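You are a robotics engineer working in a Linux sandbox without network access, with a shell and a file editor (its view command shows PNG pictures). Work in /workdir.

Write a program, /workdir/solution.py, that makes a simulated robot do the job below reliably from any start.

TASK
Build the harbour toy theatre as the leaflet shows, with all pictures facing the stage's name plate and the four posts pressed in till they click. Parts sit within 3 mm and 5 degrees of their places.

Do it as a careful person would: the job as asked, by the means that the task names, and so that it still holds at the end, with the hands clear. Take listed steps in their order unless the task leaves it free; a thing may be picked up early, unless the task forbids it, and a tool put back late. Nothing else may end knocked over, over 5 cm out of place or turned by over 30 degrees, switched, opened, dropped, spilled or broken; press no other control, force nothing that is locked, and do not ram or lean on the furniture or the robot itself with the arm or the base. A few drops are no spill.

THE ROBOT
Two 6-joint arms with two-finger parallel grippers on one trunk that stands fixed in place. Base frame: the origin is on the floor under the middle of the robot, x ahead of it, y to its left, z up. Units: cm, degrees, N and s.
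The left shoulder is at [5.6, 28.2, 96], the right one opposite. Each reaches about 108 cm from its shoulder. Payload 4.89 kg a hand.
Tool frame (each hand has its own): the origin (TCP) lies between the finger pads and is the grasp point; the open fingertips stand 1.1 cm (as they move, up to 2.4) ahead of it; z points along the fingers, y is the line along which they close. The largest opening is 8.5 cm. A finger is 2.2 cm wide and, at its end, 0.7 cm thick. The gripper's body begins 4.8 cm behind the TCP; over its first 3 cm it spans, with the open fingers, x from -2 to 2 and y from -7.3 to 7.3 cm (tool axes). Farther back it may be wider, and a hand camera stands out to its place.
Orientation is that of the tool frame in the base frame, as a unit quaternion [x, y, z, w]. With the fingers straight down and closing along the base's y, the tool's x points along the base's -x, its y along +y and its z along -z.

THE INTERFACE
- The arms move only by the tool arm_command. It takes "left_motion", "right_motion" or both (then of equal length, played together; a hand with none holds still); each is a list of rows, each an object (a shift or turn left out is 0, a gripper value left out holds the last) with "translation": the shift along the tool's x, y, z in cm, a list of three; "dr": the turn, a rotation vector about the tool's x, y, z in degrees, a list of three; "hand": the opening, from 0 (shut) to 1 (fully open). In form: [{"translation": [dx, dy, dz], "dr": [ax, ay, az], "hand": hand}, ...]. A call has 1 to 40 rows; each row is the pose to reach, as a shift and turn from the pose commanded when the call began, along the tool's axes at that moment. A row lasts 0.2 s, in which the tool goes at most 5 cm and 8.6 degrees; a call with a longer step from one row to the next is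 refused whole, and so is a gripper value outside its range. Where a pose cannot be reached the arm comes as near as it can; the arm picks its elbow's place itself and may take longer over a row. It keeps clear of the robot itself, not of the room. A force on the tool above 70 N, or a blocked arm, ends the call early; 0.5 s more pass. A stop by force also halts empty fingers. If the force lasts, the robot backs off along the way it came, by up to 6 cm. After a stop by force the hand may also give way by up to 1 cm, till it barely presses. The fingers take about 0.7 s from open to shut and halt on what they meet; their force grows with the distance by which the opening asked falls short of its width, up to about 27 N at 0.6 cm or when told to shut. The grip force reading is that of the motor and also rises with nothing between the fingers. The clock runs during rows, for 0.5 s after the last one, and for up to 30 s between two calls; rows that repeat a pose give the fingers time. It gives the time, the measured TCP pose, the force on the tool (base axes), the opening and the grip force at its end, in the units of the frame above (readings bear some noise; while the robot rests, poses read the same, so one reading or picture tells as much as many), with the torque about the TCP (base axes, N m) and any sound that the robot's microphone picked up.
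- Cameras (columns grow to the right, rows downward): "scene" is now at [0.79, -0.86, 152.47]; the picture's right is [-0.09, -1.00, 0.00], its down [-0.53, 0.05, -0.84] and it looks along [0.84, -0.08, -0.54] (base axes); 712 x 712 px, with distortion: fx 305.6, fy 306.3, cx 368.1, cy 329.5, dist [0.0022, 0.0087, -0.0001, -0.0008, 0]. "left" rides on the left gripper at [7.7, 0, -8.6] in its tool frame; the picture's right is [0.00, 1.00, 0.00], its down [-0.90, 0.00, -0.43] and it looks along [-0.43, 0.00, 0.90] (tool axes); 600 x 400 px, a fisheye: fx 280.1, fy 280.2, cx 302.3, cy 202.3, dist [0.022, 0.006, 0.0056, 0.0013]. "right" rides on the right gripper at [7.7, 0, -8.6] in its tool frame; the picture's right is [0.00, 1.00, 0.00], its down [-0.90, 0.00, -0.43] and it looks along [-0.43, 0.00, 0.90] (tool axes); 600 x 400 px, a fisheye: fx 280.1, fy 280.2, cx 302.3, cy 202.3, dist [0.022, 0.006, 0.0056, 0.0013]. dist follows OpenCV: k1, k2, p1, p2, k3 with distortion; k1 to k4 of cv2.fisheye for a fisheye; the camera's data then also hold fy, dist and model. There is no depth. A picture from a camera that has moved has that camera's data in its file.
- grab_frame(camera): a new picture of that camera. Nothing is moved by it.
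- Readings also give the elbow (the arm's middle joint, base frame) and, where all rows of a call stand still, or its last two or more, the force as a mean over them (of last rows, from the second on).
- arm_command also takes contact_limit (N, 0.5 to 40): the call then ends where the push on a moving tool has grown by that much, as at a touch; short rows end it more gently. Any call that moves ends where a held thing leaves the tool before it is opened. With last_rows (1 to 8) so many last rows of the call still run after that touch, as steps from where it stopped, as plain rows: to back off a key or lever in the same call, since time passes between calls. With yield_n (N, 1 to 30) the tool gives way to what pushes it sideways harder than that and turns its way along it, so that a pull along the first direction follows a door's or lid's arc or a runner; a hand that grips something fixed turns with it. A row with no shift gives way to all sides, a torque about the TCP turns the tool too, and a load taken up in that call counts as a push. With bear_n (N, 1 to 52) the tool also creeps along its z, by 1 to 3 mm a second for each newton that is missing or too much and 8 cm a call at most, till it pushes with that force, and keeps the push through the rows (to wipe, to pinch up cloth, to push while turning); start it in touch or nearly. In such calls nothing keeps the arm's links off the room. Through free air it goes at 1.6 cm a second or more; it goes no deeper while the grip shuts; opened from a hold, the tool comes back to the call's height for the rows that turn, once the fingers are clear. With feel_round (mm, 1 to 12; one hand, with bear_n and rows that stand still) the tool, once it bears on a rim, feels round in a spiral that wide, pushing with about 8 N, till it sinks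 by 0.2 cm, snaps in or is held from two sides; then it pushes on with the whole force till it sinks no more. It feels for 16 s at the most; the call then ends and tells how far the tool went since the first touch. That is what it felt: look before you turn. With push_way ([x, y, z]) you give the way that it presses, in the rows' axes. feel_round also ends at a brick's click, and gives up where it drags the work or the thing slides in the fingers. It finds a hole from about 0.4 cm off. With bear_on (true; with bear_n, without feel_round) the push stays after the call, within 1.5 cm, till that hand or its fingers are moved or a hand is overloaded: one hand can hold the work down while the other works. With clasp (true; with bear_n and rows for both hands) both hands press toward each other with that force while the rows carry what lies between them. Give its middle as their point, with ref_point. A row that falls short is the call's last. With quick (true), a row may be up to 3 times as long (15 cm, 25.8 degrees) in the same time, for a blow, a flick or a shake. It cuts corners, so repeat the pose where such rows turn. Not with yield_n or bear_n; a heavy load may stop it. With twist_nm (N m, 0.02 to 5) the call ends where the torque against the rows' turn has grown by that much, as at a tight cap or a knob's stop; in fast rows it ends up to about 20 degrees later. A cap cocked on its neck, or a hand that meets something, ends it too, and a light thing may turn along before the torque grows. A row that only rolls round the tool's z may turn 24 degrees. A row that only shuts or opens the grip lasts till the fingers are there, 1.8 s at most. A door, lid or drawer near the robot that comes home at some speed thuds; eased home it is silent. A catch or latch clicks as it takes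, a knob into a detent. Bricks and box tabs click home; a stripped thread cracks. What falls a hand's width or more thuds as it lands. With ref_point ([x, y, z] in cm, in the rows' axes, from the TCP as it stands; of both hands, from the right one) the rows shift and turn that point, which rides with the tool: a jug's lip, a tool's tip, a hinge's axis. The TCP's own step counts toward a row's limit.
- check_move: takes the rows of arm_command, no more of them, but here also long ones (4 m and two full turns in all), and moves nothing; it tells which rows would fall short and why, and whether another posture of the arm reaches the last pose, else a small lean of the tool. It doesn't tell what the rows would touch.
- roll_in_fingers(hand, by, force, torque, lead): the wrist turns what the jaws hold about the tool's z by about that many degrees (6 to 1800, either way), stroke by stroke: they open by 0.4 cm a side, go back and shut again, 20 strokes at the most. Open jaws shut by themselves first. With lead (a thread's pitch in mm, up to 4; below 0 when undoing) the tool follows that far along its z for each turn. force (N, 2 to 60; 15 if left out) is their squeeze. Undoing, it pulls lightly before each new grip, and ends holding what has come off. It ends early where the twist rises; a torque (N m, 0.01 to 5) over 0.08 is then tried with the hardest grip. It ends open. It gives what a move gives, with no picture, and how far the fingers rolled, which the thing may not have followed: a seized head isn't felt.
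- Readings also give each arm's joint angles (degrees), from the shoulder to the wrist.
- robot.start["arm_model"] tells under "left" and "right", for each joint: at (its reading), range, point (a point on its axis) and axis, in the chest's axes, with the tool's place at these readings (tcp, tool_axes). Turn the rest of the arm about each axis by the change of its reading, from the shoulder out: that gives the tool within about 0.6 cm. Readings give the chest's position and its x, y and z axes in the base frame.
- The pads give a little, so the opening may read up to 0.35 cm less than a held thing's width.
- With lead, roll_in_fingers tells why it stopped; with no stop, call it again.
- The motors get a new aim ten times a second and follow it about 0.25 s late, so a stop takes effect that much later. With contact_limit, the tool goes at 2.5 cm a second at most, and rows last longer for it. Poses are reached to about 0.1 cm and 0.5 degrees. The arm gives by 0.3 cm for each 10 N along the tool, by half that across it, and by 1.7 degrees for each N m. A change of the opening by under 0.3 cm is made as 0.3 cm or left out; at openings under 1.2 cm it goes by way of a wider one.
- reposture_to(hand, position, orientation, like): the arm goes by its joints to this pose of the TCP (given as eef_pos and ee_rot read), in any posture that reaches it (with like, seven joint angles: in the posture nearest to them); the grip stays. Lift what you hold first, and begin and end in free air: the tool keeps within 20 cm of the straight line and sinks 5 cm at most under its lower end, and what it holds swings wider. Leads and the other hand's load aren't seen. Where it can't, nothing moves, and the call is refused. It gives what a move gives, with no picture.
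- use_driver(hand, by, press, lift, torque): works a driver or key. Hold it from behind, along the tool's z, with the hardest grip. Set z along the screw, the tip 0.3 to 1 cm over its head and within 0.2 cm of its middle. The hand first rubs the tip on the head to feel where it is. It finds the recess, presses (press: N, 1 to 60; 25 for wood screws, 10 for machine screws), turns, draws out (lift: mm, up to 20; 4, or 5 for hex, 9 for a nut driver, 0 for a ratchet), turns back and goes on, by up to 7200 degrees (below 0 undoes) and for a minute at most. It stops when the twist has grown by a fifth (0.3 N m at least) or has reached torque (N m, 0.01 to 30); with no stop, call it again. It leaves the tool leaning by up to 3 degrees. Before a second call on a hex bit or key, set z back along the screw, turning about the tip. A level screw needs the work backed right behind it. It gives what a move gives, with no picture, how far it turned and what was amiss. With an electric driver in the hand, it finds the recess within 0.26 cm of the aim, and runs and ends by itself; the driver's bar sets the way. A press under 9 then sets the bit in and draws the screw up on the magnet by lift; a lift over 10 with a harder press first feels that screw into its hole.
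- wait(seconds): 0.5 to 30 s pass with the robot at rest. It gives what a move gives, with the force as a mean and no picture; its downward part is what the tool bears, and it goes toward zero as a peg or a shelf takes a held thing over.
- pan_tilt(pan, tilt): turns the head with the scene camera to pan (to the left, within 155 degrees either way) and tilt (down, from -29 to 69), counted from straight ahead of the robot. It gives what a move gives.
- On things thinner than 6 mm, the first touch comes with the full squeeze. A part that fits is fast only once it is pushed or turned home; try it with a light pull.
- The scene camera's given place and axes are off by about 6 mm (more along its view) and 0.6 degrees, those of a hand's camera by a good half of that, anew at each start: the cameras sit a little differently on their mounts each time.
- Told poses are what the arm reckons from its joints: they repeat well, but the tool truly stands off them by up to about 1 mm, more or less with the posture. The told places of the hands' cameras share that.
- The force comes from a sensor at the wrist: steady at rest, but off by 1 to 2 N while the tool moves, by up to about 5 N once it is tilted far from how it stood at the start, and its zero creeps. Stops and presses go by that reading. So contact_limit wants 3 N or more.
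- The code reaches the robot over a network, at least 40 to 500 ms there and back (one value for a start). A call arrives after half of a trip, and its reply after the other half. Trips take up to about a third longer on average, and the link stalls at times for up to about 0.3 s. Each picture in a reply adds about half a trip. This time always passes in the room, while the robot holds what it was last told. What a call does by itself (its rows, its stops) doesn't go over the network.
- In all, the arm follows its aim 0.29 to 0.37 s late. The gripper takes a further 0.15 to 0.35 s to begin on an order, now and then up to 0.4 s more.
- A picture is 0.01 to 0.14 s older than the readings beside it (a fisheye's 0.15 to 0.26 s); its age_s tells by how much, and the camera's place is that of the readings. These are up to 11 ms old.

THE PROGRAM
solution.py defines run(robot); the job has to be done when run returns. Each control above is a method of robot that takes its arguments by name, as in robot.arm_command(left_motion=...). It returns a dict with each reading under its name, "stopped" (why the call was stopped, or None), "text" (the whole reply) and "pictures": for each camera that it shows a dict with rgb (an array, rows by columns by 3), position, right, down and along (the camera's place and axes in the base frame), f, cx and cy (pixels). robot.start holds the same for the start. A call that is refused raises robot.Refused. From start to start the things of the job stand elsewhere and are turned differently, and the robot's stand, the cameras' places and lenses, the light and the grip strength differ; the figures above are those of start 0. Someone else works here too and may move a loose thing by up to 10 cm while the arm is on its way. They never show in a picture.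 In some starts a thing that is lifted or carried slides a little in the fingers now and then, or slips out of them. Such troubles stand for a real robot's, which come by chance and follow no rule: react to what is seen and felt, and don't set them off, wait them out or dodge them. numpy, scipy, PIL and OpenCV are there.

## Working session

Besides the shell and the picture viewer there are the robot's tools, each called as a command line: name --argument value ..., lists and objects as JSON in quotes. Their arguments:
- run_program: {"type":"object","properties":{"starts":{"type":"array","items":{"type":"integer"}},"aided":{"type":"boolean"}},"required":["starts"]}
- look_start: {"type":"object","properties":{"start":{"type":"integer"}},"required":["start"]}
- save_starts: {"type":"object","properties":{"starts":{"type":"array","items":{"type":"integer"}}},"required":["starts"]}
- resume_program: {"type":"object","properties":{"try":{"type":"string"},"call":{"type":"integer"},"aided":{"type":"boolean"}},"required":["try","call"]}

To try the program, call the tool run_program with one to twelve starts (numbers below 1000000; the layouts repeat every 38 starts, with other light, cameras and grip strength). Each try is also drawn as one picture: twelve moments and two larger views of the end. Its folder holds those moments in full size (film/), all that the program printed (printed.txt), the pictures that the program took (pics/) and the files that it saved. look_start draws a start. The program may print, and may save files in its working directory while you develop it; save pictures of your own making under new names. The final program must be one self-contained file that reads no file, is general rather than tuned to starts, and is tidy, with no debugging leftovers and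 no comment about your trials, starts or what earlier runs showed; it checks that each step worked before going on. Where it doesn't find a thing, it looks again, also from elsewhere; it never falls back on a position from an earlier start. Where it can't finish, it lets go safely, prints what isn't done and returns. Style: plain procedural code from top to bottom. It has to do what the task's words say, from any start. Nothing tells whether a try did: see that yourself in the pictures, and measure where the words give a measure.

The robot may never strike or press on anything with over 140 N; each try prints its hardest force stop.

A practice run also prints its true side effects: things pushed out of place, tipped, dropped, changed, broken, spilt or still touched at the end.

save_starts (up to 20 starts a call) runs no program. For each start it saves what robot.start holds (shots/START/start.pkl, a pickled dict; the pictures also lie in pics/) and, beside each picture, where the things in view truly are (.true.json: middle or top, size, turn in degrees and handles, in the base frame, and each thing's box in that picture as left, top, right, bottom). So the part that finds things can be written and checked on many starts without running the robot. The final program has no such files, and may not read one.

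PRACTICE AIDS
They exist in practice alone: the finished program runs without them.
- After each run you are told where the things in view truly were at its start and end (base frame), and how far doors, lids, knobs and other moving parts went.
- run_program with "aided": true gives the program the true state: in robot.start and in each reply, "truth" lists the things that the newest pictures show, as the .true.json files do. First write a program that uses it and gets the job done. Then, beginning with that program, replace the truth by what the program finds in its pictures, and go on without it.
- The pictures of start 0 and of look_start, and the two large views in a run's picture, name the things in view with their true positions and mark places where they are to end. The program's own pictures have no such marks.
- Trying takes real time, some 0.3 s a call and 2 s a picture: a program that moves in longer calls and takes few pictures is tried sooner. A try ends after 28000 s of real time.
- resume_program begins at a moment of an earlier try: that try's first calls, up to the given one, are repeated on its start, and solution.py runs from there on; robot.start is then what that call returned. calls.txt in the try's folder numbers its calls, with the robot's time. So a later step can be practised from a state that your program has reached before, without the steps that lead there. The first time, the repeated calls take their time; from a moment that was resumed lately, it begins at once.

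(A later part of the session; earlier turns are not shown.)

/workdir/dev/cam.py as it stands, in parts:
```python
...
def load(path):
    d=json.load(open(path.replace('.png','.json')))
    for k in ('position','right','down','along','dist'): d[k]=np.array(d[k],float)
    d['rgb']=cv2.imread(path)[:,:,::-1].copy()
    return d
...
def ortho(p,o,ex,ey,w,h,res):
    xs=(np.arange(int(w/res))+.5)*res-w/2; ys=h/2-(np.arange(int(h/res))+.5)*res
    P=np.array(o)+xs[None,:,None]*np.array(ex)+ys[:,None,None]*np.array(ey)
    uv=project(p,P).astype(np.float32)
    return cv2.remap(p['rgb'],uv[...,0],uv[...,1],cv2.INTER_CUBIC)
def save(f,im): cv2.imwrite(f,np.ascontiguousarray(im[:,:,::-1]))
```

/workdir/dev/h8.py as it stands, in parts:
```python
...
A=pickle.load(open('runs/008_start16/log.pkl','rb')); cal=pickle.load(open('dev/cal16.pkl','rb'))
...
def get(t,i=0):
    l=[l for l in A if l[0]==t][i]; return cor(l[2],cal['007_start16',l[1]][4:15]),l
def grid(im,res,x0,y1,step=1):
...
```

```bash
cd /workdir; cat dev/kin.py; cat dev/m3.py; cat dev/h8.py; cat solution.py
```

```text
import numpy as np, pickle
from scipy.spatial.transform import Rotation as Rot
from scipy.optimize import least_squares
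M=pickle.load(open('/workdir/shots/0/start.pkl','rb'))['arm_model']
def fk(h,q):
    m=M[h]; R=np.eye(3); t=np.zeros(3)
    for i in range(7):
        a=np.array(m['axis'][i])
        if not a.any(): continue
        Ri=Rot.from_rotvec(a/np.linalg.norm(a)*np.radians(q[i]-m['at'][i])).as_matrix(); p=np.array(m['point'][i])
        t=t+R@(p-Ri@p); R=R@Ri
    return R@m['tcp']+t+[0,0,96], R@np.array(m['tool_axes']).T
def down(yaw,pitch=0,roll=0):
    return Rot.from_euler('z',yaw,degrees=True)*Rot.from_euler('x',roll,degrees=True)*Rot.from_euler('y',180-pitch,degrees=True)
def spare(h,p,R):
    """81.7 minus the shoulder-to-wrist1 distance"""
    s=1 if h=='left' else -1
    z=R[:,2]; w=np.array(p)-24.2*z-[6,42*s,96]
    r=np.hypot(w[0],w[1]); a=np.arctan2(w[1],w[0])+s*np.arcsin(13.4/r)
    u=np.array([np.cos(a),np.sin(a),0]); n=np.array([-u[1],u[0],0])
    ax=np.cross(z,n); ax/=np.linalg.norm(ax)
    v=w+s*13.4*n-10*ax
    return 81.7-np.linalg.norm(v)
if __name__=='__main__':
    for h,q in (('right',[21.3,63,0,2,65.3,90,47.6]),('left',[-0.3,46.4,0,45.1,91.3,90,105.8])):
        p,R=fk(h,q); print(p,spare(h,p,R))
    import json
    for s in range(38):
        T={t['name']:t for t in json.load(open(f'/workdir/shots/{s}/pics/000_scene.true.json'))['things']}
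        out=[]
        for name,zz,off in (('night sky flat',90.5,0),('night sky flat',90.5,-5),('lighthouse hill flat',86,-3),('sailing boat flat',84,-3),('sunburst front beam',77.5,0),('plain back beam',77.2,0)):
            t=T[name]; y=t['yaw']%180-180; e=np.array([np.cos(np.radians(y)),np.sin(np.radians(y)),0]); p=np.array(t['centre'])+off*e; p[2]=zz
            h='right' if 'beam' in name else 'left'
            for lean in np.arange(0,30,1):
                if spare(h,p+[0,0,2],down(y+90,lean).as_matrix())>0.5: break
            out.append(int(lean))
        print(s,out)
import sys,pickle; sys.path.insert(0,'dev')
from fit0 import *
exec(open('dev/m_stage.py').read().split("L=pickle")[0].split('from fit0 import *')[1])
np.set_printoptions(suppress=True,precision=3,linewidth=200)
def cor(p,d):
    q=corrected(p,d[:6]); q['f']=p['f']*(1+d[6]/100); q['fy']=p['fy']*(1+(d[6]+d[10])/100); q['cx']=p['cx']+d[7]; q['cy']=p['cy']+d[8]; q['dist']=p['dist']+[d[9]/100,0,0,0]; return q
out={}
for run,x00 in (('007_start16',[64.8,0.2,76,30]),('006_start1',[68.7,1.1,76,-175])):
 A=pickle.load(open(f'runs/{run}/log.pkl','rb'))
 for h in ('left','right'):
  L=[l for l in A if l[0] in('stage','close') and l[1]==h]
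  x=np.array(x00+[0]*11+[8.6,2.1,.45,10.5,5.8,.5,7.5],float)
  for R in (9,6,4,3,2,2):
    P,T,I,Wc,tag=model(list(x[15:])+[12.5])
    M=pose(*x[:4]); obs=[]
    for l in L:
        c=cor(l[2],x[4:]); m,n,b,ok=edges(c,tp(M,P),tv(M,T),tv(M,I),Wc,R)
        uv=project(c,tp(M,P)); ok&=~((uv[:,1]>240)&(abs(uv[:,0]-302)>85))&(uv[:,1]<375)
        v=(c['position']-M[:3,3])@M[:3,:3]
        ok&=~((tag=='outer')&(v[0]*np.sign(P[:,0])>12.3))&~((tag=='side')&(v[1]*np.sign(P[:,1])>7.3))
        obs.append((m,n,ok))
    x0=x.copy()
    def res(x):
        P=tp(pose(*x[:4]),model(list(x[15:])+[12.5])[0])
        return np.concatenate([((project(cor(l[2],x[4:]),P)-m)*n).sum(1)[ok] for l,(m,n,ok) in zip(L,obs)]+[x[4:15]*.1,(x[15:]-x0[15:])*(0.01 if R<4 else 1000)])
    r=least_squares(res,x,loss='cauchy',f_scale=R/5,max_nfev=12); x=r.x
  print(run,h,x,np.median(abs(r.fun))); out[run,h]=x; D=[]
  for l,(m,n,ok) in zip(L,obs):
    c=cor(l[2],x[4:])
    f=lambda d:((project(c,tp(pose(*(x[:4]+d[:4]),*d[4:]),P))-m)*n).sum(1)[ok]
    r=least_squares(f,np.zeros(6),loss='cauchy',f_scale=.4); D.append(np.r_[r.x,np.median(abs(r.fun))])
  print('   rms',np.sqrt((np.array(D)**2).mean(0)),'max',abs(np.array(D)).max(0))
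pickle.dump(out,open('dev/cal16.pkl','wb'))
import sys,pickle; sys.path.insert(0,'dev')
from fit0 import *
A=pickle.load(open('runs/008_start16/log.pkl','rb')); cal=pickle.load(open('dev/cal16.pkl','rb'))
def cor(p,d):
    q=corrected(p,d[:6]); q['f']=p['f']*(1+d[6]/100); q['fy']=p['fy']*(1+(d[6]+d[10])/100); q['cx']=p['cx']+d[7]; q['cy']=p['cy']+d[8]; q['dist']=p['dist']+[d[9]/100,0,0,0]; return q
def get(t,i=0):
    l=[l for l in A if l[0]==t][i]; return cor(l[2],cal['007_start16',l[1]][4:15]),l
def grid(im,res,x0,y1,step=1):
    im=im.copy(); h,w=im.shape[:2]; ov=im.copy()
    for x in np.arange(np.ceil(x0),x0+w*res,step):
        cv2.line(ov,(int((x-x0)/res),0),(int((x-x0)/res),h),(255,255,255),1)
    for y in np.arange(np.floor(y1),y1-h*res,-step):
        cv2.line(ov,(0,int((y1-y)/res)),(w,int((y1-y)/res)),(255,255,255),1)
    im=cv2.addWeighted(im,.75,ov,.25,0)
    for x in np.arange(np.ceil(x0/2)*2,x0+w*res,2): cv2.putText(im,f'{x:.0f}',(int((x-x0)/res)-5,h-3),0,.4,(255,255,0),1)
    for y in np.arange(np.floor(y1/2)*2,y1-h*res,-2): cv2.putText(im,f'{y:.0f}',(0,int((y1-y)/res)+4),0,.4,(255,255,0),1)
    return im
import numpy as np, cv2, pickle
from scipy.spatial.transform import Rotation as Rot
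S={}
def note(r):
    S['r']=r
    return r
def init(robot):
    S['robot']=robot; note(robot.start)
    for h in ('left','right'):
        S[h]=[np.array(robot.start[h+'_eef_pos'],float),Rot.from_quat(robot.start[h+'_ee_rot'])]
def down(yaw,pitch=0,roll=0):
    # yaw 0: tool x = -X ; pitch>0 leans the fingers forward
    return Rot.from_euler('z',yaw,degrees=True)*Rot.from_euler('x',roll,degrees=True)*Rot.from_euler('y',180-pitch,degrees=True)
def move(h,p,R=None,hand=None,step=4.5,turn=8,**kw):
    while True:
        p0,R0=S[h]
        R=R0 if R is None else R
        p=np.array(p,float)
        d=R0.inv().apply(p-p0); rv=(R0.inv()*R).as_rotvec(degrees=True)
        n=max(1,int(np.ceil(max(np.linalg.norm(d)/step,np.linalg.norm(rv)/turn))))
        m=min(n,40)
        rows=[{'translation':list(d*(i+1)/n),'dr':list(rv*(i+1)/n)} for i in range(m)]
        if hand is not None:
            for r in rows: r['hand']=hand
        r=note(S['robot'].arm_command(**{h+'_motion':rows},**kw))
        S[h]=[p0+R0.apply(d*m/n),R0*Rot.from_rotvec(rv*m/n,degrees=True)]
        e=np.array(r[h+'_eef_pos'])-S[h][0]
        if r['stopped'] or np.linalg.norm(e)>0.5:
            print('STOP',r['stopped'],e,[l for l in r['text'].split(chr(10)) if 'reach' in l])
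            S[h]=[np.array(r[h+'_eef_pos'],float),Rot.from_quat(r[h+'_ee_rot'])]
            return r
        if m==n: return r
def cam_at(h,c,R,**kw):
    return move(h,np.array(c,float)-R.apply([7.7,0,-8.6]),R,**kw)
def snap(h):
    r=S['robot'].grab_frame(camera=h)
    return r['pictures'][h]
def brief(h,t=''):
    r=S['r']; print(t,r[h+'_eef_pos'],r[h+'_wrist_force'],r[h+'_width'],r[h+'_finger_force'])
def look(h,tag='',wait=True):
    if wait: note(S['robot'].wait(seconds=0.5))
    r=S['robot'].grab_frame(camera=h)
    S.setdefault('log',[]).append((tag,h,r['pictures'][h],r['truth'],{k:v for k,v in S['r'].items() if k not in('pictures','truth')},[S[h][0],S[h][1].as_matrix()]))
    return r
def run(robot):
    init(robot)
    try: print(open('/workdir/dev/lib0.py').read()[:20])
    except Exception as e: print(e)
    move('left',[55,35,110])
    move('right',[55,-45,110])
    T={t['name'].split()[0]:t for t in robot.start['truth']}
    posts=[t for t in robot.start['truth'] if 'post' in t['name']]
    move('left',[77,26,103],down(-7)); look('left','holder full')
    cam_at('right',[52,-10,97],down(60,55))
    k=0
    for n,gx,gh in (('low',-4.2,3.0),('sailing',-2.8,9),('high',0.7,4.6),('harbour',2,8),('lighthouse',-5.7,11.5),('night',-3,13.6)):
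        t=T[n]; a=np.radians(t['yaw']); ex=np.array([np.cos(a),np.sin(a),0])
        g=np.array(t['centre'])+gx*ex; g[2]=74.6+gh+2.4
        y=t['yaw']+180
        move('left',[75,26,104],down(y),hand=0.18)
        move('left',[g[0],g[1],95]); move('left',g,step=2); brief('left',n)
        move('left',g,hand=0); brief('left'); look('left','grip '+n)
        move('left',g+[0,0,3],step=1); move('left',[g[0]-3*(g[0]>85),g[1],g[2]+(14 if k<3 else 4)]);
        move('left',[64,11,g[2]+(14 if k<3 else 7)])
        R=down(150); move('left',np.array([62,8,g[2]+7])+gx*np.array([np.cos(np.radians(-30)),-.5,0]),R); brief('left'); look('left','held '+n); look('right','flat '+n)
        move('left',[58,20+7*k,g[2]+7],down(180-30)); move('left',[58,20+7*k,g[2]+2]); move('left',S['left'][0],hand=0.5); move('left',[58,20+7*k,104]); k+=1
    move('right',[55,-45,110],down(0))
    move('left',[86,25,93],down(-7)); look('left','holder empty')
    move('left',[86,25,90],down(83)); look('left','holder empty')
    cam_at('left',[68,27,84],down(-7,25)); look('left','holder empty')
    move('left',[60,30,105],down(0)); look('left','dropped')
    cam_at('left',[55,8,92],down(-90,55))
    g=np.array(posts[0]['centre']); g[2]=90.3
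    move('right',[g[0],g[1],100],down(-90),hand=0.5); look('right','above post'); move('right',g,step=2); move('right',g,hand=0); brief('right','post'); look('right','grip post')
    move('right',g+[0,0,4],step=1); brief('right'); move('right',[55,-14,95]); look('right','held post'); look('left','post')
    move('right',[55,-12,102]); look('left','post')
    move('right',[50,-50,92]); move('right',S['right'][0],hand=0.5); move('right',[55,-40,105],down(0))
    t=T['sunburst']; g=np.array(t['centre']); g[2]=76.9
    move('right',[92,-33,102],down(0,10)); move('right',[g[0],g[1],88],down(t['yaw'])); look('right','above sun'); move('right',g,step=2); brief('right','sun'); move('right',g,hand=0); brief('right'); look('right','grip sun')
    move('right',g+[0,0,10],step=2); move('right',[88,-33,100]); move('right',[55,-16,100]); move('right',[55,-16,86],down(-150)); look('right','held sun'); look('left','sun')
    move('right',[55,-16,86],down(-90)); move('right',[55,-16,86],down(0));look('left','sun')
    move('right',[55,-16,86],down(90));look('left','sun')
    pickle.dump(S['log'],open('log.pkl','wb'))
```

```bash
cd /workdir; cat dev/m_stage.py | head -40; cat shots/0/pics/000_scene.true.json | python3 -c "
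import json,sys
d=json.load(sys.stdin)
for k,v in d.items():
    if k!='things': print(k,v)
for t in d['things']: print(t)
"; ls runs/008_start16 runs/008_start16/pics | head -60
```

```text
import sys,pickle; sys.path.insert(0,'dev')
from fit0 import *
LUM=[.5,.4,.1]
def model(g):
    a,pitch,sw,hx,hy,hr,W,Lh=g; E=[]
    ys=[-W]+[v for i in range(6) for v in ((i-2.5)*pitch-sw/2,(i-2.5)*pitch+sw/2)]+[W]
    for i in range(7):
        y0,y1=ys[2*i],ys[2*i+1]
        if i>0: E+=seg([-8,y0,0],[8,y0,0],[0,1,0],LUM,'slot',1)
        if i<6: E+=seg([-8,y1,0],[8,y1,0],[0,-1,0],LUM,'slot',1)
        for s in (-1,1): E+=seg([s*a,(y0+y1)/2-.45,0],[s*a,(y0+y1)/2+.45,0],[-s,0,0],LUM,'end',.29)
    for s in (-1,1):
        E+=seg([-8,s*W,0],[8,s*W,0],[0,-s,0],LUM,'side',1)
        for t in (-1,1): E+=ring([s*hx,t*hy,0],hr,LUM,'hole')
        E+=seg([s*Lh,-7,0],[s*Lh,7,0],[s,0,0],LUM,'outer',1)
    return pack(E)
L=pickle.load(open('runs/006_start1/log.pkl','rb'))[2:]
L=[l for l in L if l[0]!='side']
x=np.array([68.7,1.1,76,-175]+[0]*12+[8.6,2.1,.45,10.5,5.9,.5,7.5,12.5],float)
def cams(x): return [corrected(l[2],x[4:10] if l[1]=='right' else x[10:16]) for l in L]
for it,R in enumerate((9,7,5,4,3,2,2,2)):
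    P,T,I,Wc,tag=model(x[16:]); M=pose(*x[:4]); obs=[]
    for c in cams(x):
        m,n,b,ok=edges(c,tp(M,P),tv(M,T),tv(M,I),Wc,R)
        uv=project(c,tp(M,P)); ok&=~((uv[:,1]>240)&(abs(uv[:,0]-302)>85))&(uv[:,1]<375)
        v=(c['position']-M[:3,3])@M[:3,:3]
        ok&=~((tag=='outer')&(v[0]*np.sign(P[:,0])>12.3))&~((tag=='side')&(v[1]*np.sign(P[:,1])>7.3))
        obs.append((m,n,ok))
    x0=x.copy()
    def res(x):
        if it<4: x=np.r_[x[:16],x0[16:]]
        P=tp(pose(*x[:4]),model(x[16:])[0])
        return np.concatenate([((project(c,P)-m)*n).sum(1)[ok] for c,(m,n,ok) in zip(cams(x),obs)]+[x[4:16]*.3])
    r=least_squares(res,x,loss='cauchy',f_scale=R/5,max_nfev=15); x=r.x
    if it<4: x[16:]=x0[16:]
    print(R,np.round(x,3),np.median(abs(r.fun)))
P=tp(pose(*x[:4]),model(x[16:])[0])
for c,(m,n,ok),l in zip(cams(x),obs,L):
    P0=model(x[16:])[0]
    f=lambda d:((project(c,tp(pose(*(x[:4]+d)),P0))-m)*n).sum(1)[ok]
time_s 0.0
{'name': 'toy theatre stage', 'centre': [79.5, 1.3, 75.0], 'size': [25.0, 15.0, 2.0], 'yaw': 172.0, 'tilt': 0, 'foot_top_z': [74.0, 76.0], 'box': [311, 369, 364, 427]}
{'name': 'low wave flat', 'centre': [80.9, 27.5, 76.8], 'size': [17.0, 0.4, 4.4], 'yaw': -74.0, 'tilt': 0, 'foot_top_z': [74.6, 79.0], 'box': [235, 384, 287, 402]}
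{'name': 'sailing boat flat', 'centre': [87.6, 29.4, 80.5], 'size': [17.0, 0.4, 11.8], 'yaw': -74.0, 'tilt': 0, 'foot_top_z': [74.6, 86.4], 'box': [238, 362, 262, 382]}
{'name': 'high wave flat', 'centre': [77.5, 26.5, 78.0], 'size': [17.0, 0.4, 6.8], 'yaw': -74.0, 'tilt': 0, 'foot_top_z': [74.6, 81.4], 'box': [235, 384, 290, 413]}
{'name': 'harbour houses flat', 'centre': [84.2, 28.5, 79.9], 'size': [17.0, 0.4, 10.7], 'yaw': -74.0, 'tilt': 0, 'foot_top_z': [74.6, 85.3], 'box': [233, 363, 287, 397]}
{'name': 'lighthouse hill flat', 'centre': [91.0, 30.4, 81.7], 'size': [17.0, 0.4, 14.3], 'yaw': -74.0, 'tilt': 0, 'foot_top_z': [74.6, 88.9], 'box': [230, 352, 283, 383]}
{'name': 'night sky flat', 'centre': [94.3, 31.4, 82.4], 'size': [17.0, 0.4, 15.6], 'yaw': -74.0, 'tilt': 0, 'foot_top_z': [74.6, 90.2], 'box': [226, 335, 280, 364]}
{'name': 'blue side rail', 'centre': [81.9, -31.5, 74.8], 'size': [15.0, 2.0, 0.9], 'yaw': -91.0, 'tilt': 0, 'foot_top_z': [74.4, 75.3], 'box': [409, 381, 448, 389]}
{'name': 'blue side rail', 'centre': [86.9, -35.5, 74.8], 'size': [15.0, 2.0, 0.9], 'yaw': -89.0, 'tilt': 0, 'foot_top_z': [74.4, 75.3], 'box': [419, 372, 457, 379]}
{'name': 'plain back beam', 'centre': [91.9, -33.5, 74.8], 'size': [25.0, 2.0, 0.9], 'yaw': -90.0, 'tilt': 0, 'foot_top_z': [74.4, 75.3], 'box': [397, 362, 460, 372]}
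{'name': 'sunburst front beam', 'centre': [96.9, -33.5, 76.6], 'size': [25.0, 2.0, 4.5], 'yaw': -90.0, 'tilt': 0, 'foot_top_z': [74.4, 78.9], 'box': [394, 351, 454, 363]}
{'name': 'red theatre post', 'centre': [76.5, -24.5, 83.7], 'size': [1.6, 1.6, 18.5], 'yaw': -90.0, 'tilt': 0, 'foot_top_z': [74.4, 92.9], 'box': [413, 355, 421, 397]}
{'name': 'red theatre post', 'centre': [76.5, -30.5, 83.7], 'size': [1.6, 1.6, 18.5], 'yaw': -90.0, 'tilt': 0, 'foot_top_z': [74.4, 92.9], 'box': [430, 354, 440, 396]}
{'name': 'red theatre post', 'centre': [76.5, -36.5, 83.7], 'size': [1.6, 1.6, 18.5], 'yaw': -90.0, 'tilt': 0, 'foot_top_z': [74.4, 92.9], 'box': [447, 353, 458, 395]}
{'name': 'red theatre post', 'centre': [76.5, -42.5, 83.7], 'size': [1.6, 1.6, 18.5], 'yaw': -90.0, 'tilt': 0, 'foot_top_z': [74.4, 92.9], 'box': [463, 352, 475, 394]}
{'name': 'scenery holder', 'centre': [85.9, 28.9, 74.9], 'size': [20.0, 20.8, 1.9], 'yaw': -74.0, 'tilt': 0, 'foot_top_z': [74.0, 75.9], 'box': [232, 364, 296, 418]}
runs/008_start16:
calls.txt
film
film.png
log.pkl
pics
printed.txt
solution.py

runs/008_start16/pics:
000_left.json
000_left.png
000_right.json
000_right.png
000_scene.json
000_scene.png
006_left.json
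006_left.png
015_left.json
015_left.png
022_left.json
022_left.png
024_right.json
024_right.png
037_left.json
037_left.png
044_left.json
044_left.png
046_right.json
046_right.png
059_left.json
059_left.png
066_left.json
066_left.png
068_right.json
068_right.png
081_left.json
081_left.png
088_left.json
088_left.png
090_right.json
090_right.png
103_left.json
103_left.png
110_left.json
110_left.png
112_right.json
112_right.png
124_left.json
124_left.png
131_left.json
131_left.png
133_right.json
133_right.png
143_left.json
143_left.png
146_left.json
146_left.png
150_left.json
150_left.png
```

View /workdir/start0/pics/000_scene.png

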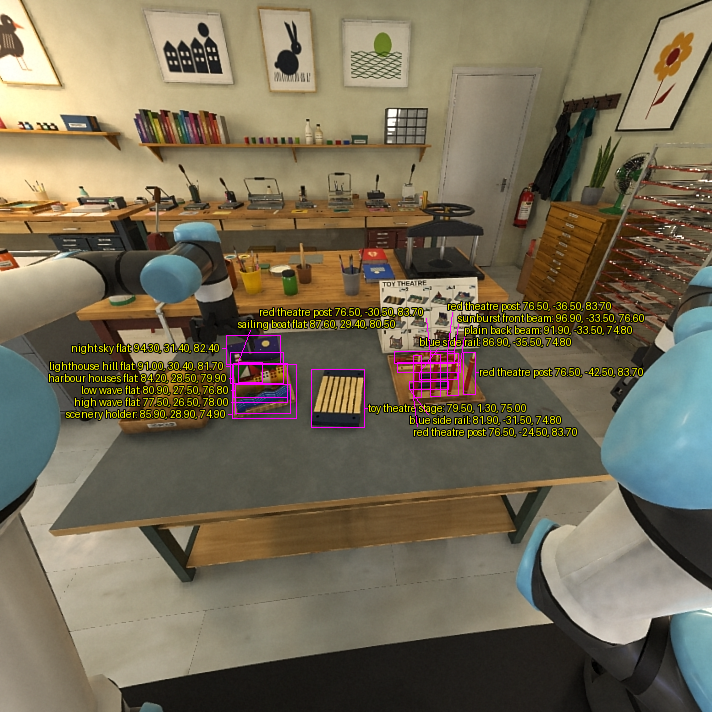

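```bash
cd /workdir; python3 - <<'E'
import sys; sys.path.insert(0,'dev')
from h8 import *
print([(i,l[0],l[1]) for i,l in enumerate(A)])
idx=[0,5,6,14,17,18]
ims=[A[i][2]['rgb'] for i in idx]
save('dev/a.png',np.vstack([np.hstack(ims[:3]),np.hstack(ims[3:])]))
print(A[0][2].keys(), A[0][4].keys())
print(A[2][4]['text'])
E
```

```text
[(0, 'holder full', 'left'), (1, 'grip low', 'left'), (2, 'held low', 'left'), (3, 'flat low', 'right'), (4, 'grip sailing', 'left'), (5, 'held sailing', 'left'), (6, 'flat sailing', 'right'), (7, 'grip high', 'left'), (8, 'held high', 'left'), (9, 'flat high', 'right'), (10, 'grip harbour', 'left'), (11, 'held harbour', 'left'), (12, 'flat harbour', 'right'), (13, 'grip lighthouse', 'left'), (14, 'held lighthouse', 'left'), (15, 'flat lighthouse', 'right'), (16, 'grip night', 'left'), (17, 'held night', 'left'), (18, 'flat night', 'right'), (19, 'holder empty', 'left'), (20, 'holder empty', 'left'), (21, 'holder empty', 'left'), (22, 'dropped', 'left'), (23, 'above post', 'right'), (24, 'grip post', 'right'), (25, 'held post', 'right'), (26, 'post', 'left'), (27, 'post', 'left'), (28, 'above sun', 'right'), (29, 'grip sun', 'right'), (30, 'held sun', 'right'), (31, 'sun', 'left'), (32, 'sun', 'left'), (33, 'sun', 'left')]
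dict_keys(['position', 'right', 'down', 'along', 'f', 'cx', 'cy', 'fy', 'dist', 'model', 'age_s', 'rgb']) dict_keys(['stopped', 'text', 'time', 'left_eef_pos', 'left_ee_rot', 'left_wrist_force', 'left_mean force', 'left_torque', 'left_width', 'left_finger_force', 'left_joint angles', 'left_elbow', 'right_eef_pos', 'right_ee_rot', 'right_wrist_force', 'right_mean force', 'right_torque', 'right_width', 'right_finger_force', 'right_joint angles', 'right_elbow', 'chest position', 'chest axes', 'head pan, tilt'])
time: 27.4
left_eef_pos: [58.38, 10.08, 86.97]
left_ee_rot: [0.966, -0.26, -0.002, 0.0]
left_wrist_force: [0.0, 0.5, 0.4]
left_mean force: [0.17, 0.64, 0.67]
left_torque: [-0.06, 0.02, 0.01]
left_width: 0.4
left_finger_force: 33.8
left_joint angles: [18.7, 25.5, 0.0, 100.7, 126.0, 90.0, 168.7]
left_elbow: [23.1, 35.5, 134.4]
right_eef_pos: [57.74, -0.06, 98.33]
right_ee_rot: [-0.444, 0.768, 0.232, 0.4]
right_wrist_force: [0.6, 0.3, 5.3]
right_mean force: [0.58, 0.31, 5.43]
right_torque: [-0.57, 0.26, 0.17]
right_width: 8.53
right_finger_force: 0.1
right_joint angles: [14.6, 20.9, 0.0, 120.4, 186.5, 54.2, -30.2]
right_elbow: [20.49, -37.5, 135.71]
chest position: [0.0, -0.01, 96.0]
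chest axes: [[1.0, 0.0, 0.0], [0.0, 1.0, 0.0], [0.0, 0.0, 1.0]]
head pan, tilt: [-0.7, 42.4]
```

View /workdir/dev/a.png

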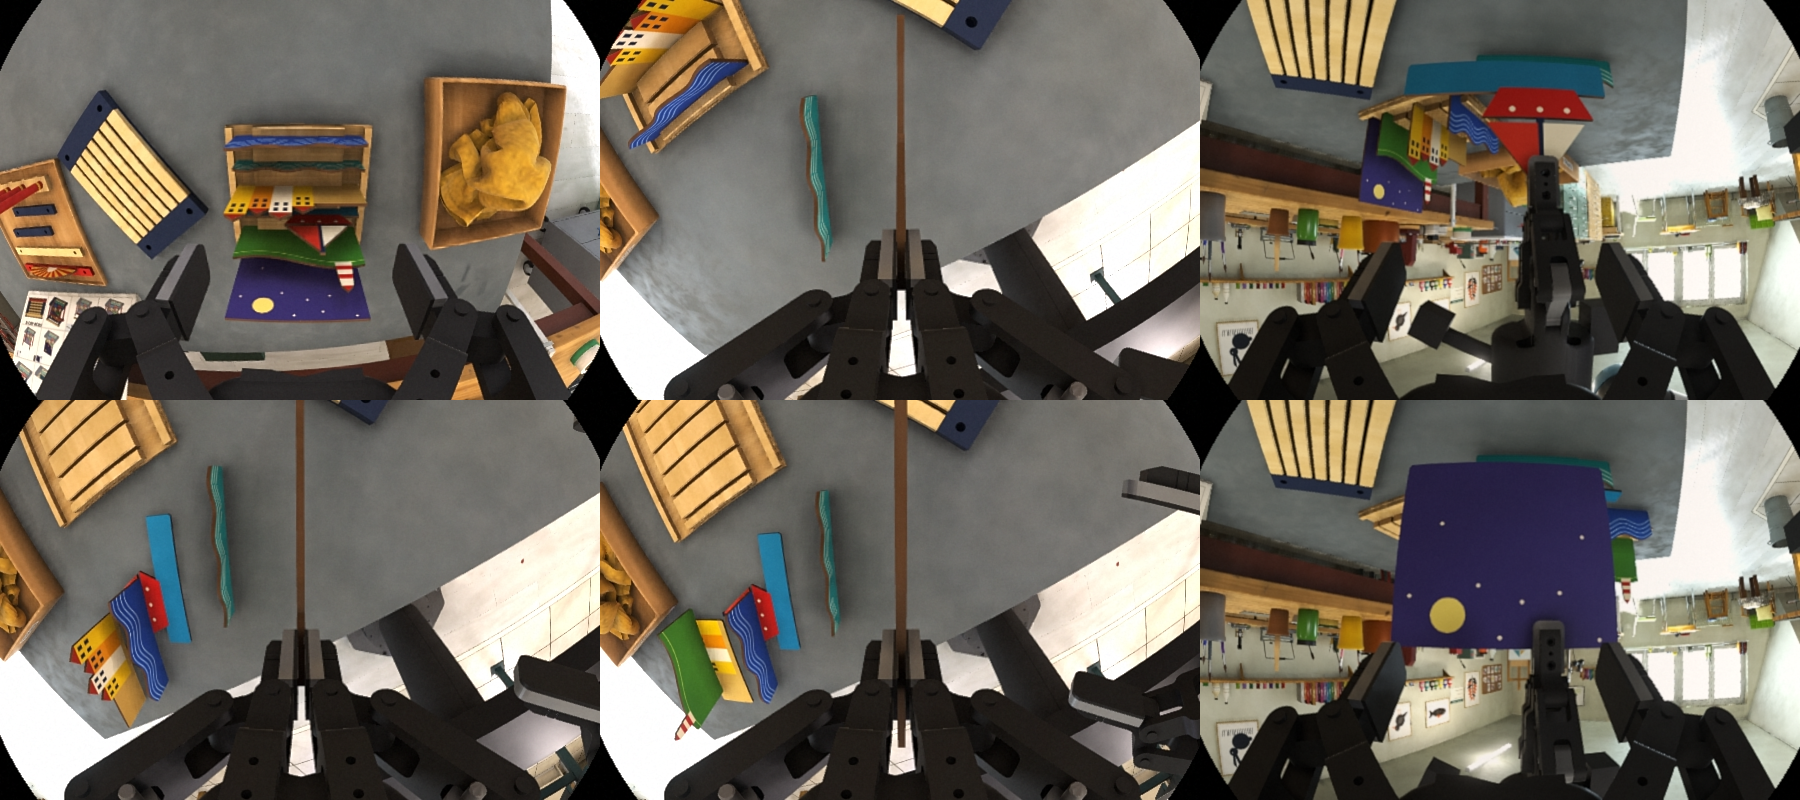

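```bash
cd /workdir; python3 - <<'E'
import sys; sys.path.insert(0,'dev')
from h8 import *
idx=[23,25,26,28,30,31]
ims=[A[i][2]['rgb'] for i in idx]
save('dev/a.png',np.vstack([np.hstack(ims[:3]),np.hstack(ims[3:])]))
for t in A[23][3]: print(t['name'],t['centre'],t['yaw'])
c,l=get('above post')
posts=[t for t in A[23][3] if 'post' in t['name']]
o=np.mean([t['centre'] for t in posts],0); a=np.radians(posts[0]['yaw']); ex=np.array([np.cos(a),np.sin(a),0]); ey=np.array([-ex[1],ex[0],0]); o=o+10*ey
out=[]
for tag in ('above post','above sun'):
  c,l=get(tag)
  for z in (74.4,75.6,):
    o[2]=z; out.append(grid(ortho(c,o,ex,ey,36,34,.06),.06,-18,17))
save('dev/b.png',np.vstack([np.hstack(out[:2]),np.hstack(out[2:])]))
E
```

```text
toy theatre stage [79.6, -2.2, 75.0] 30.0
low wave flat [61.8, 17.8, 76.2] -30.0
sailing boat flat [63.9, 30.7, 74.2] -30.0
high wave flat [57.3, 34.5, 77.7] -31.0
harbour houses flat [59.0, 47.0, 74.2] -29.0
lighthouse hill flat [62.6, 51.9, 74.5] -52.0
night sky flat [61.7, 60.9, 77.0] -37.0
blue side rail [81.9, -30.4, 74.8] -94.0
blue side rail [86.7, -34.6, 74.8] -92.0
plain back beam [91.7, -32.9, 74.8] -93.0
sunburst front beam [96.7, -33.2, 76.6] -93.0
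red theatre post [76.8, -23.1, 83.7] -93.0
red theatre post [76.5, -29.1, 83.7] -93.0
red theatre post [76.2, -35.1, 83.7] -93.0
red theatre post [75.9, -41.1, 83.7] -93.0
theatre frame tray [86.4, -32.6, 74.8] -93.0
```

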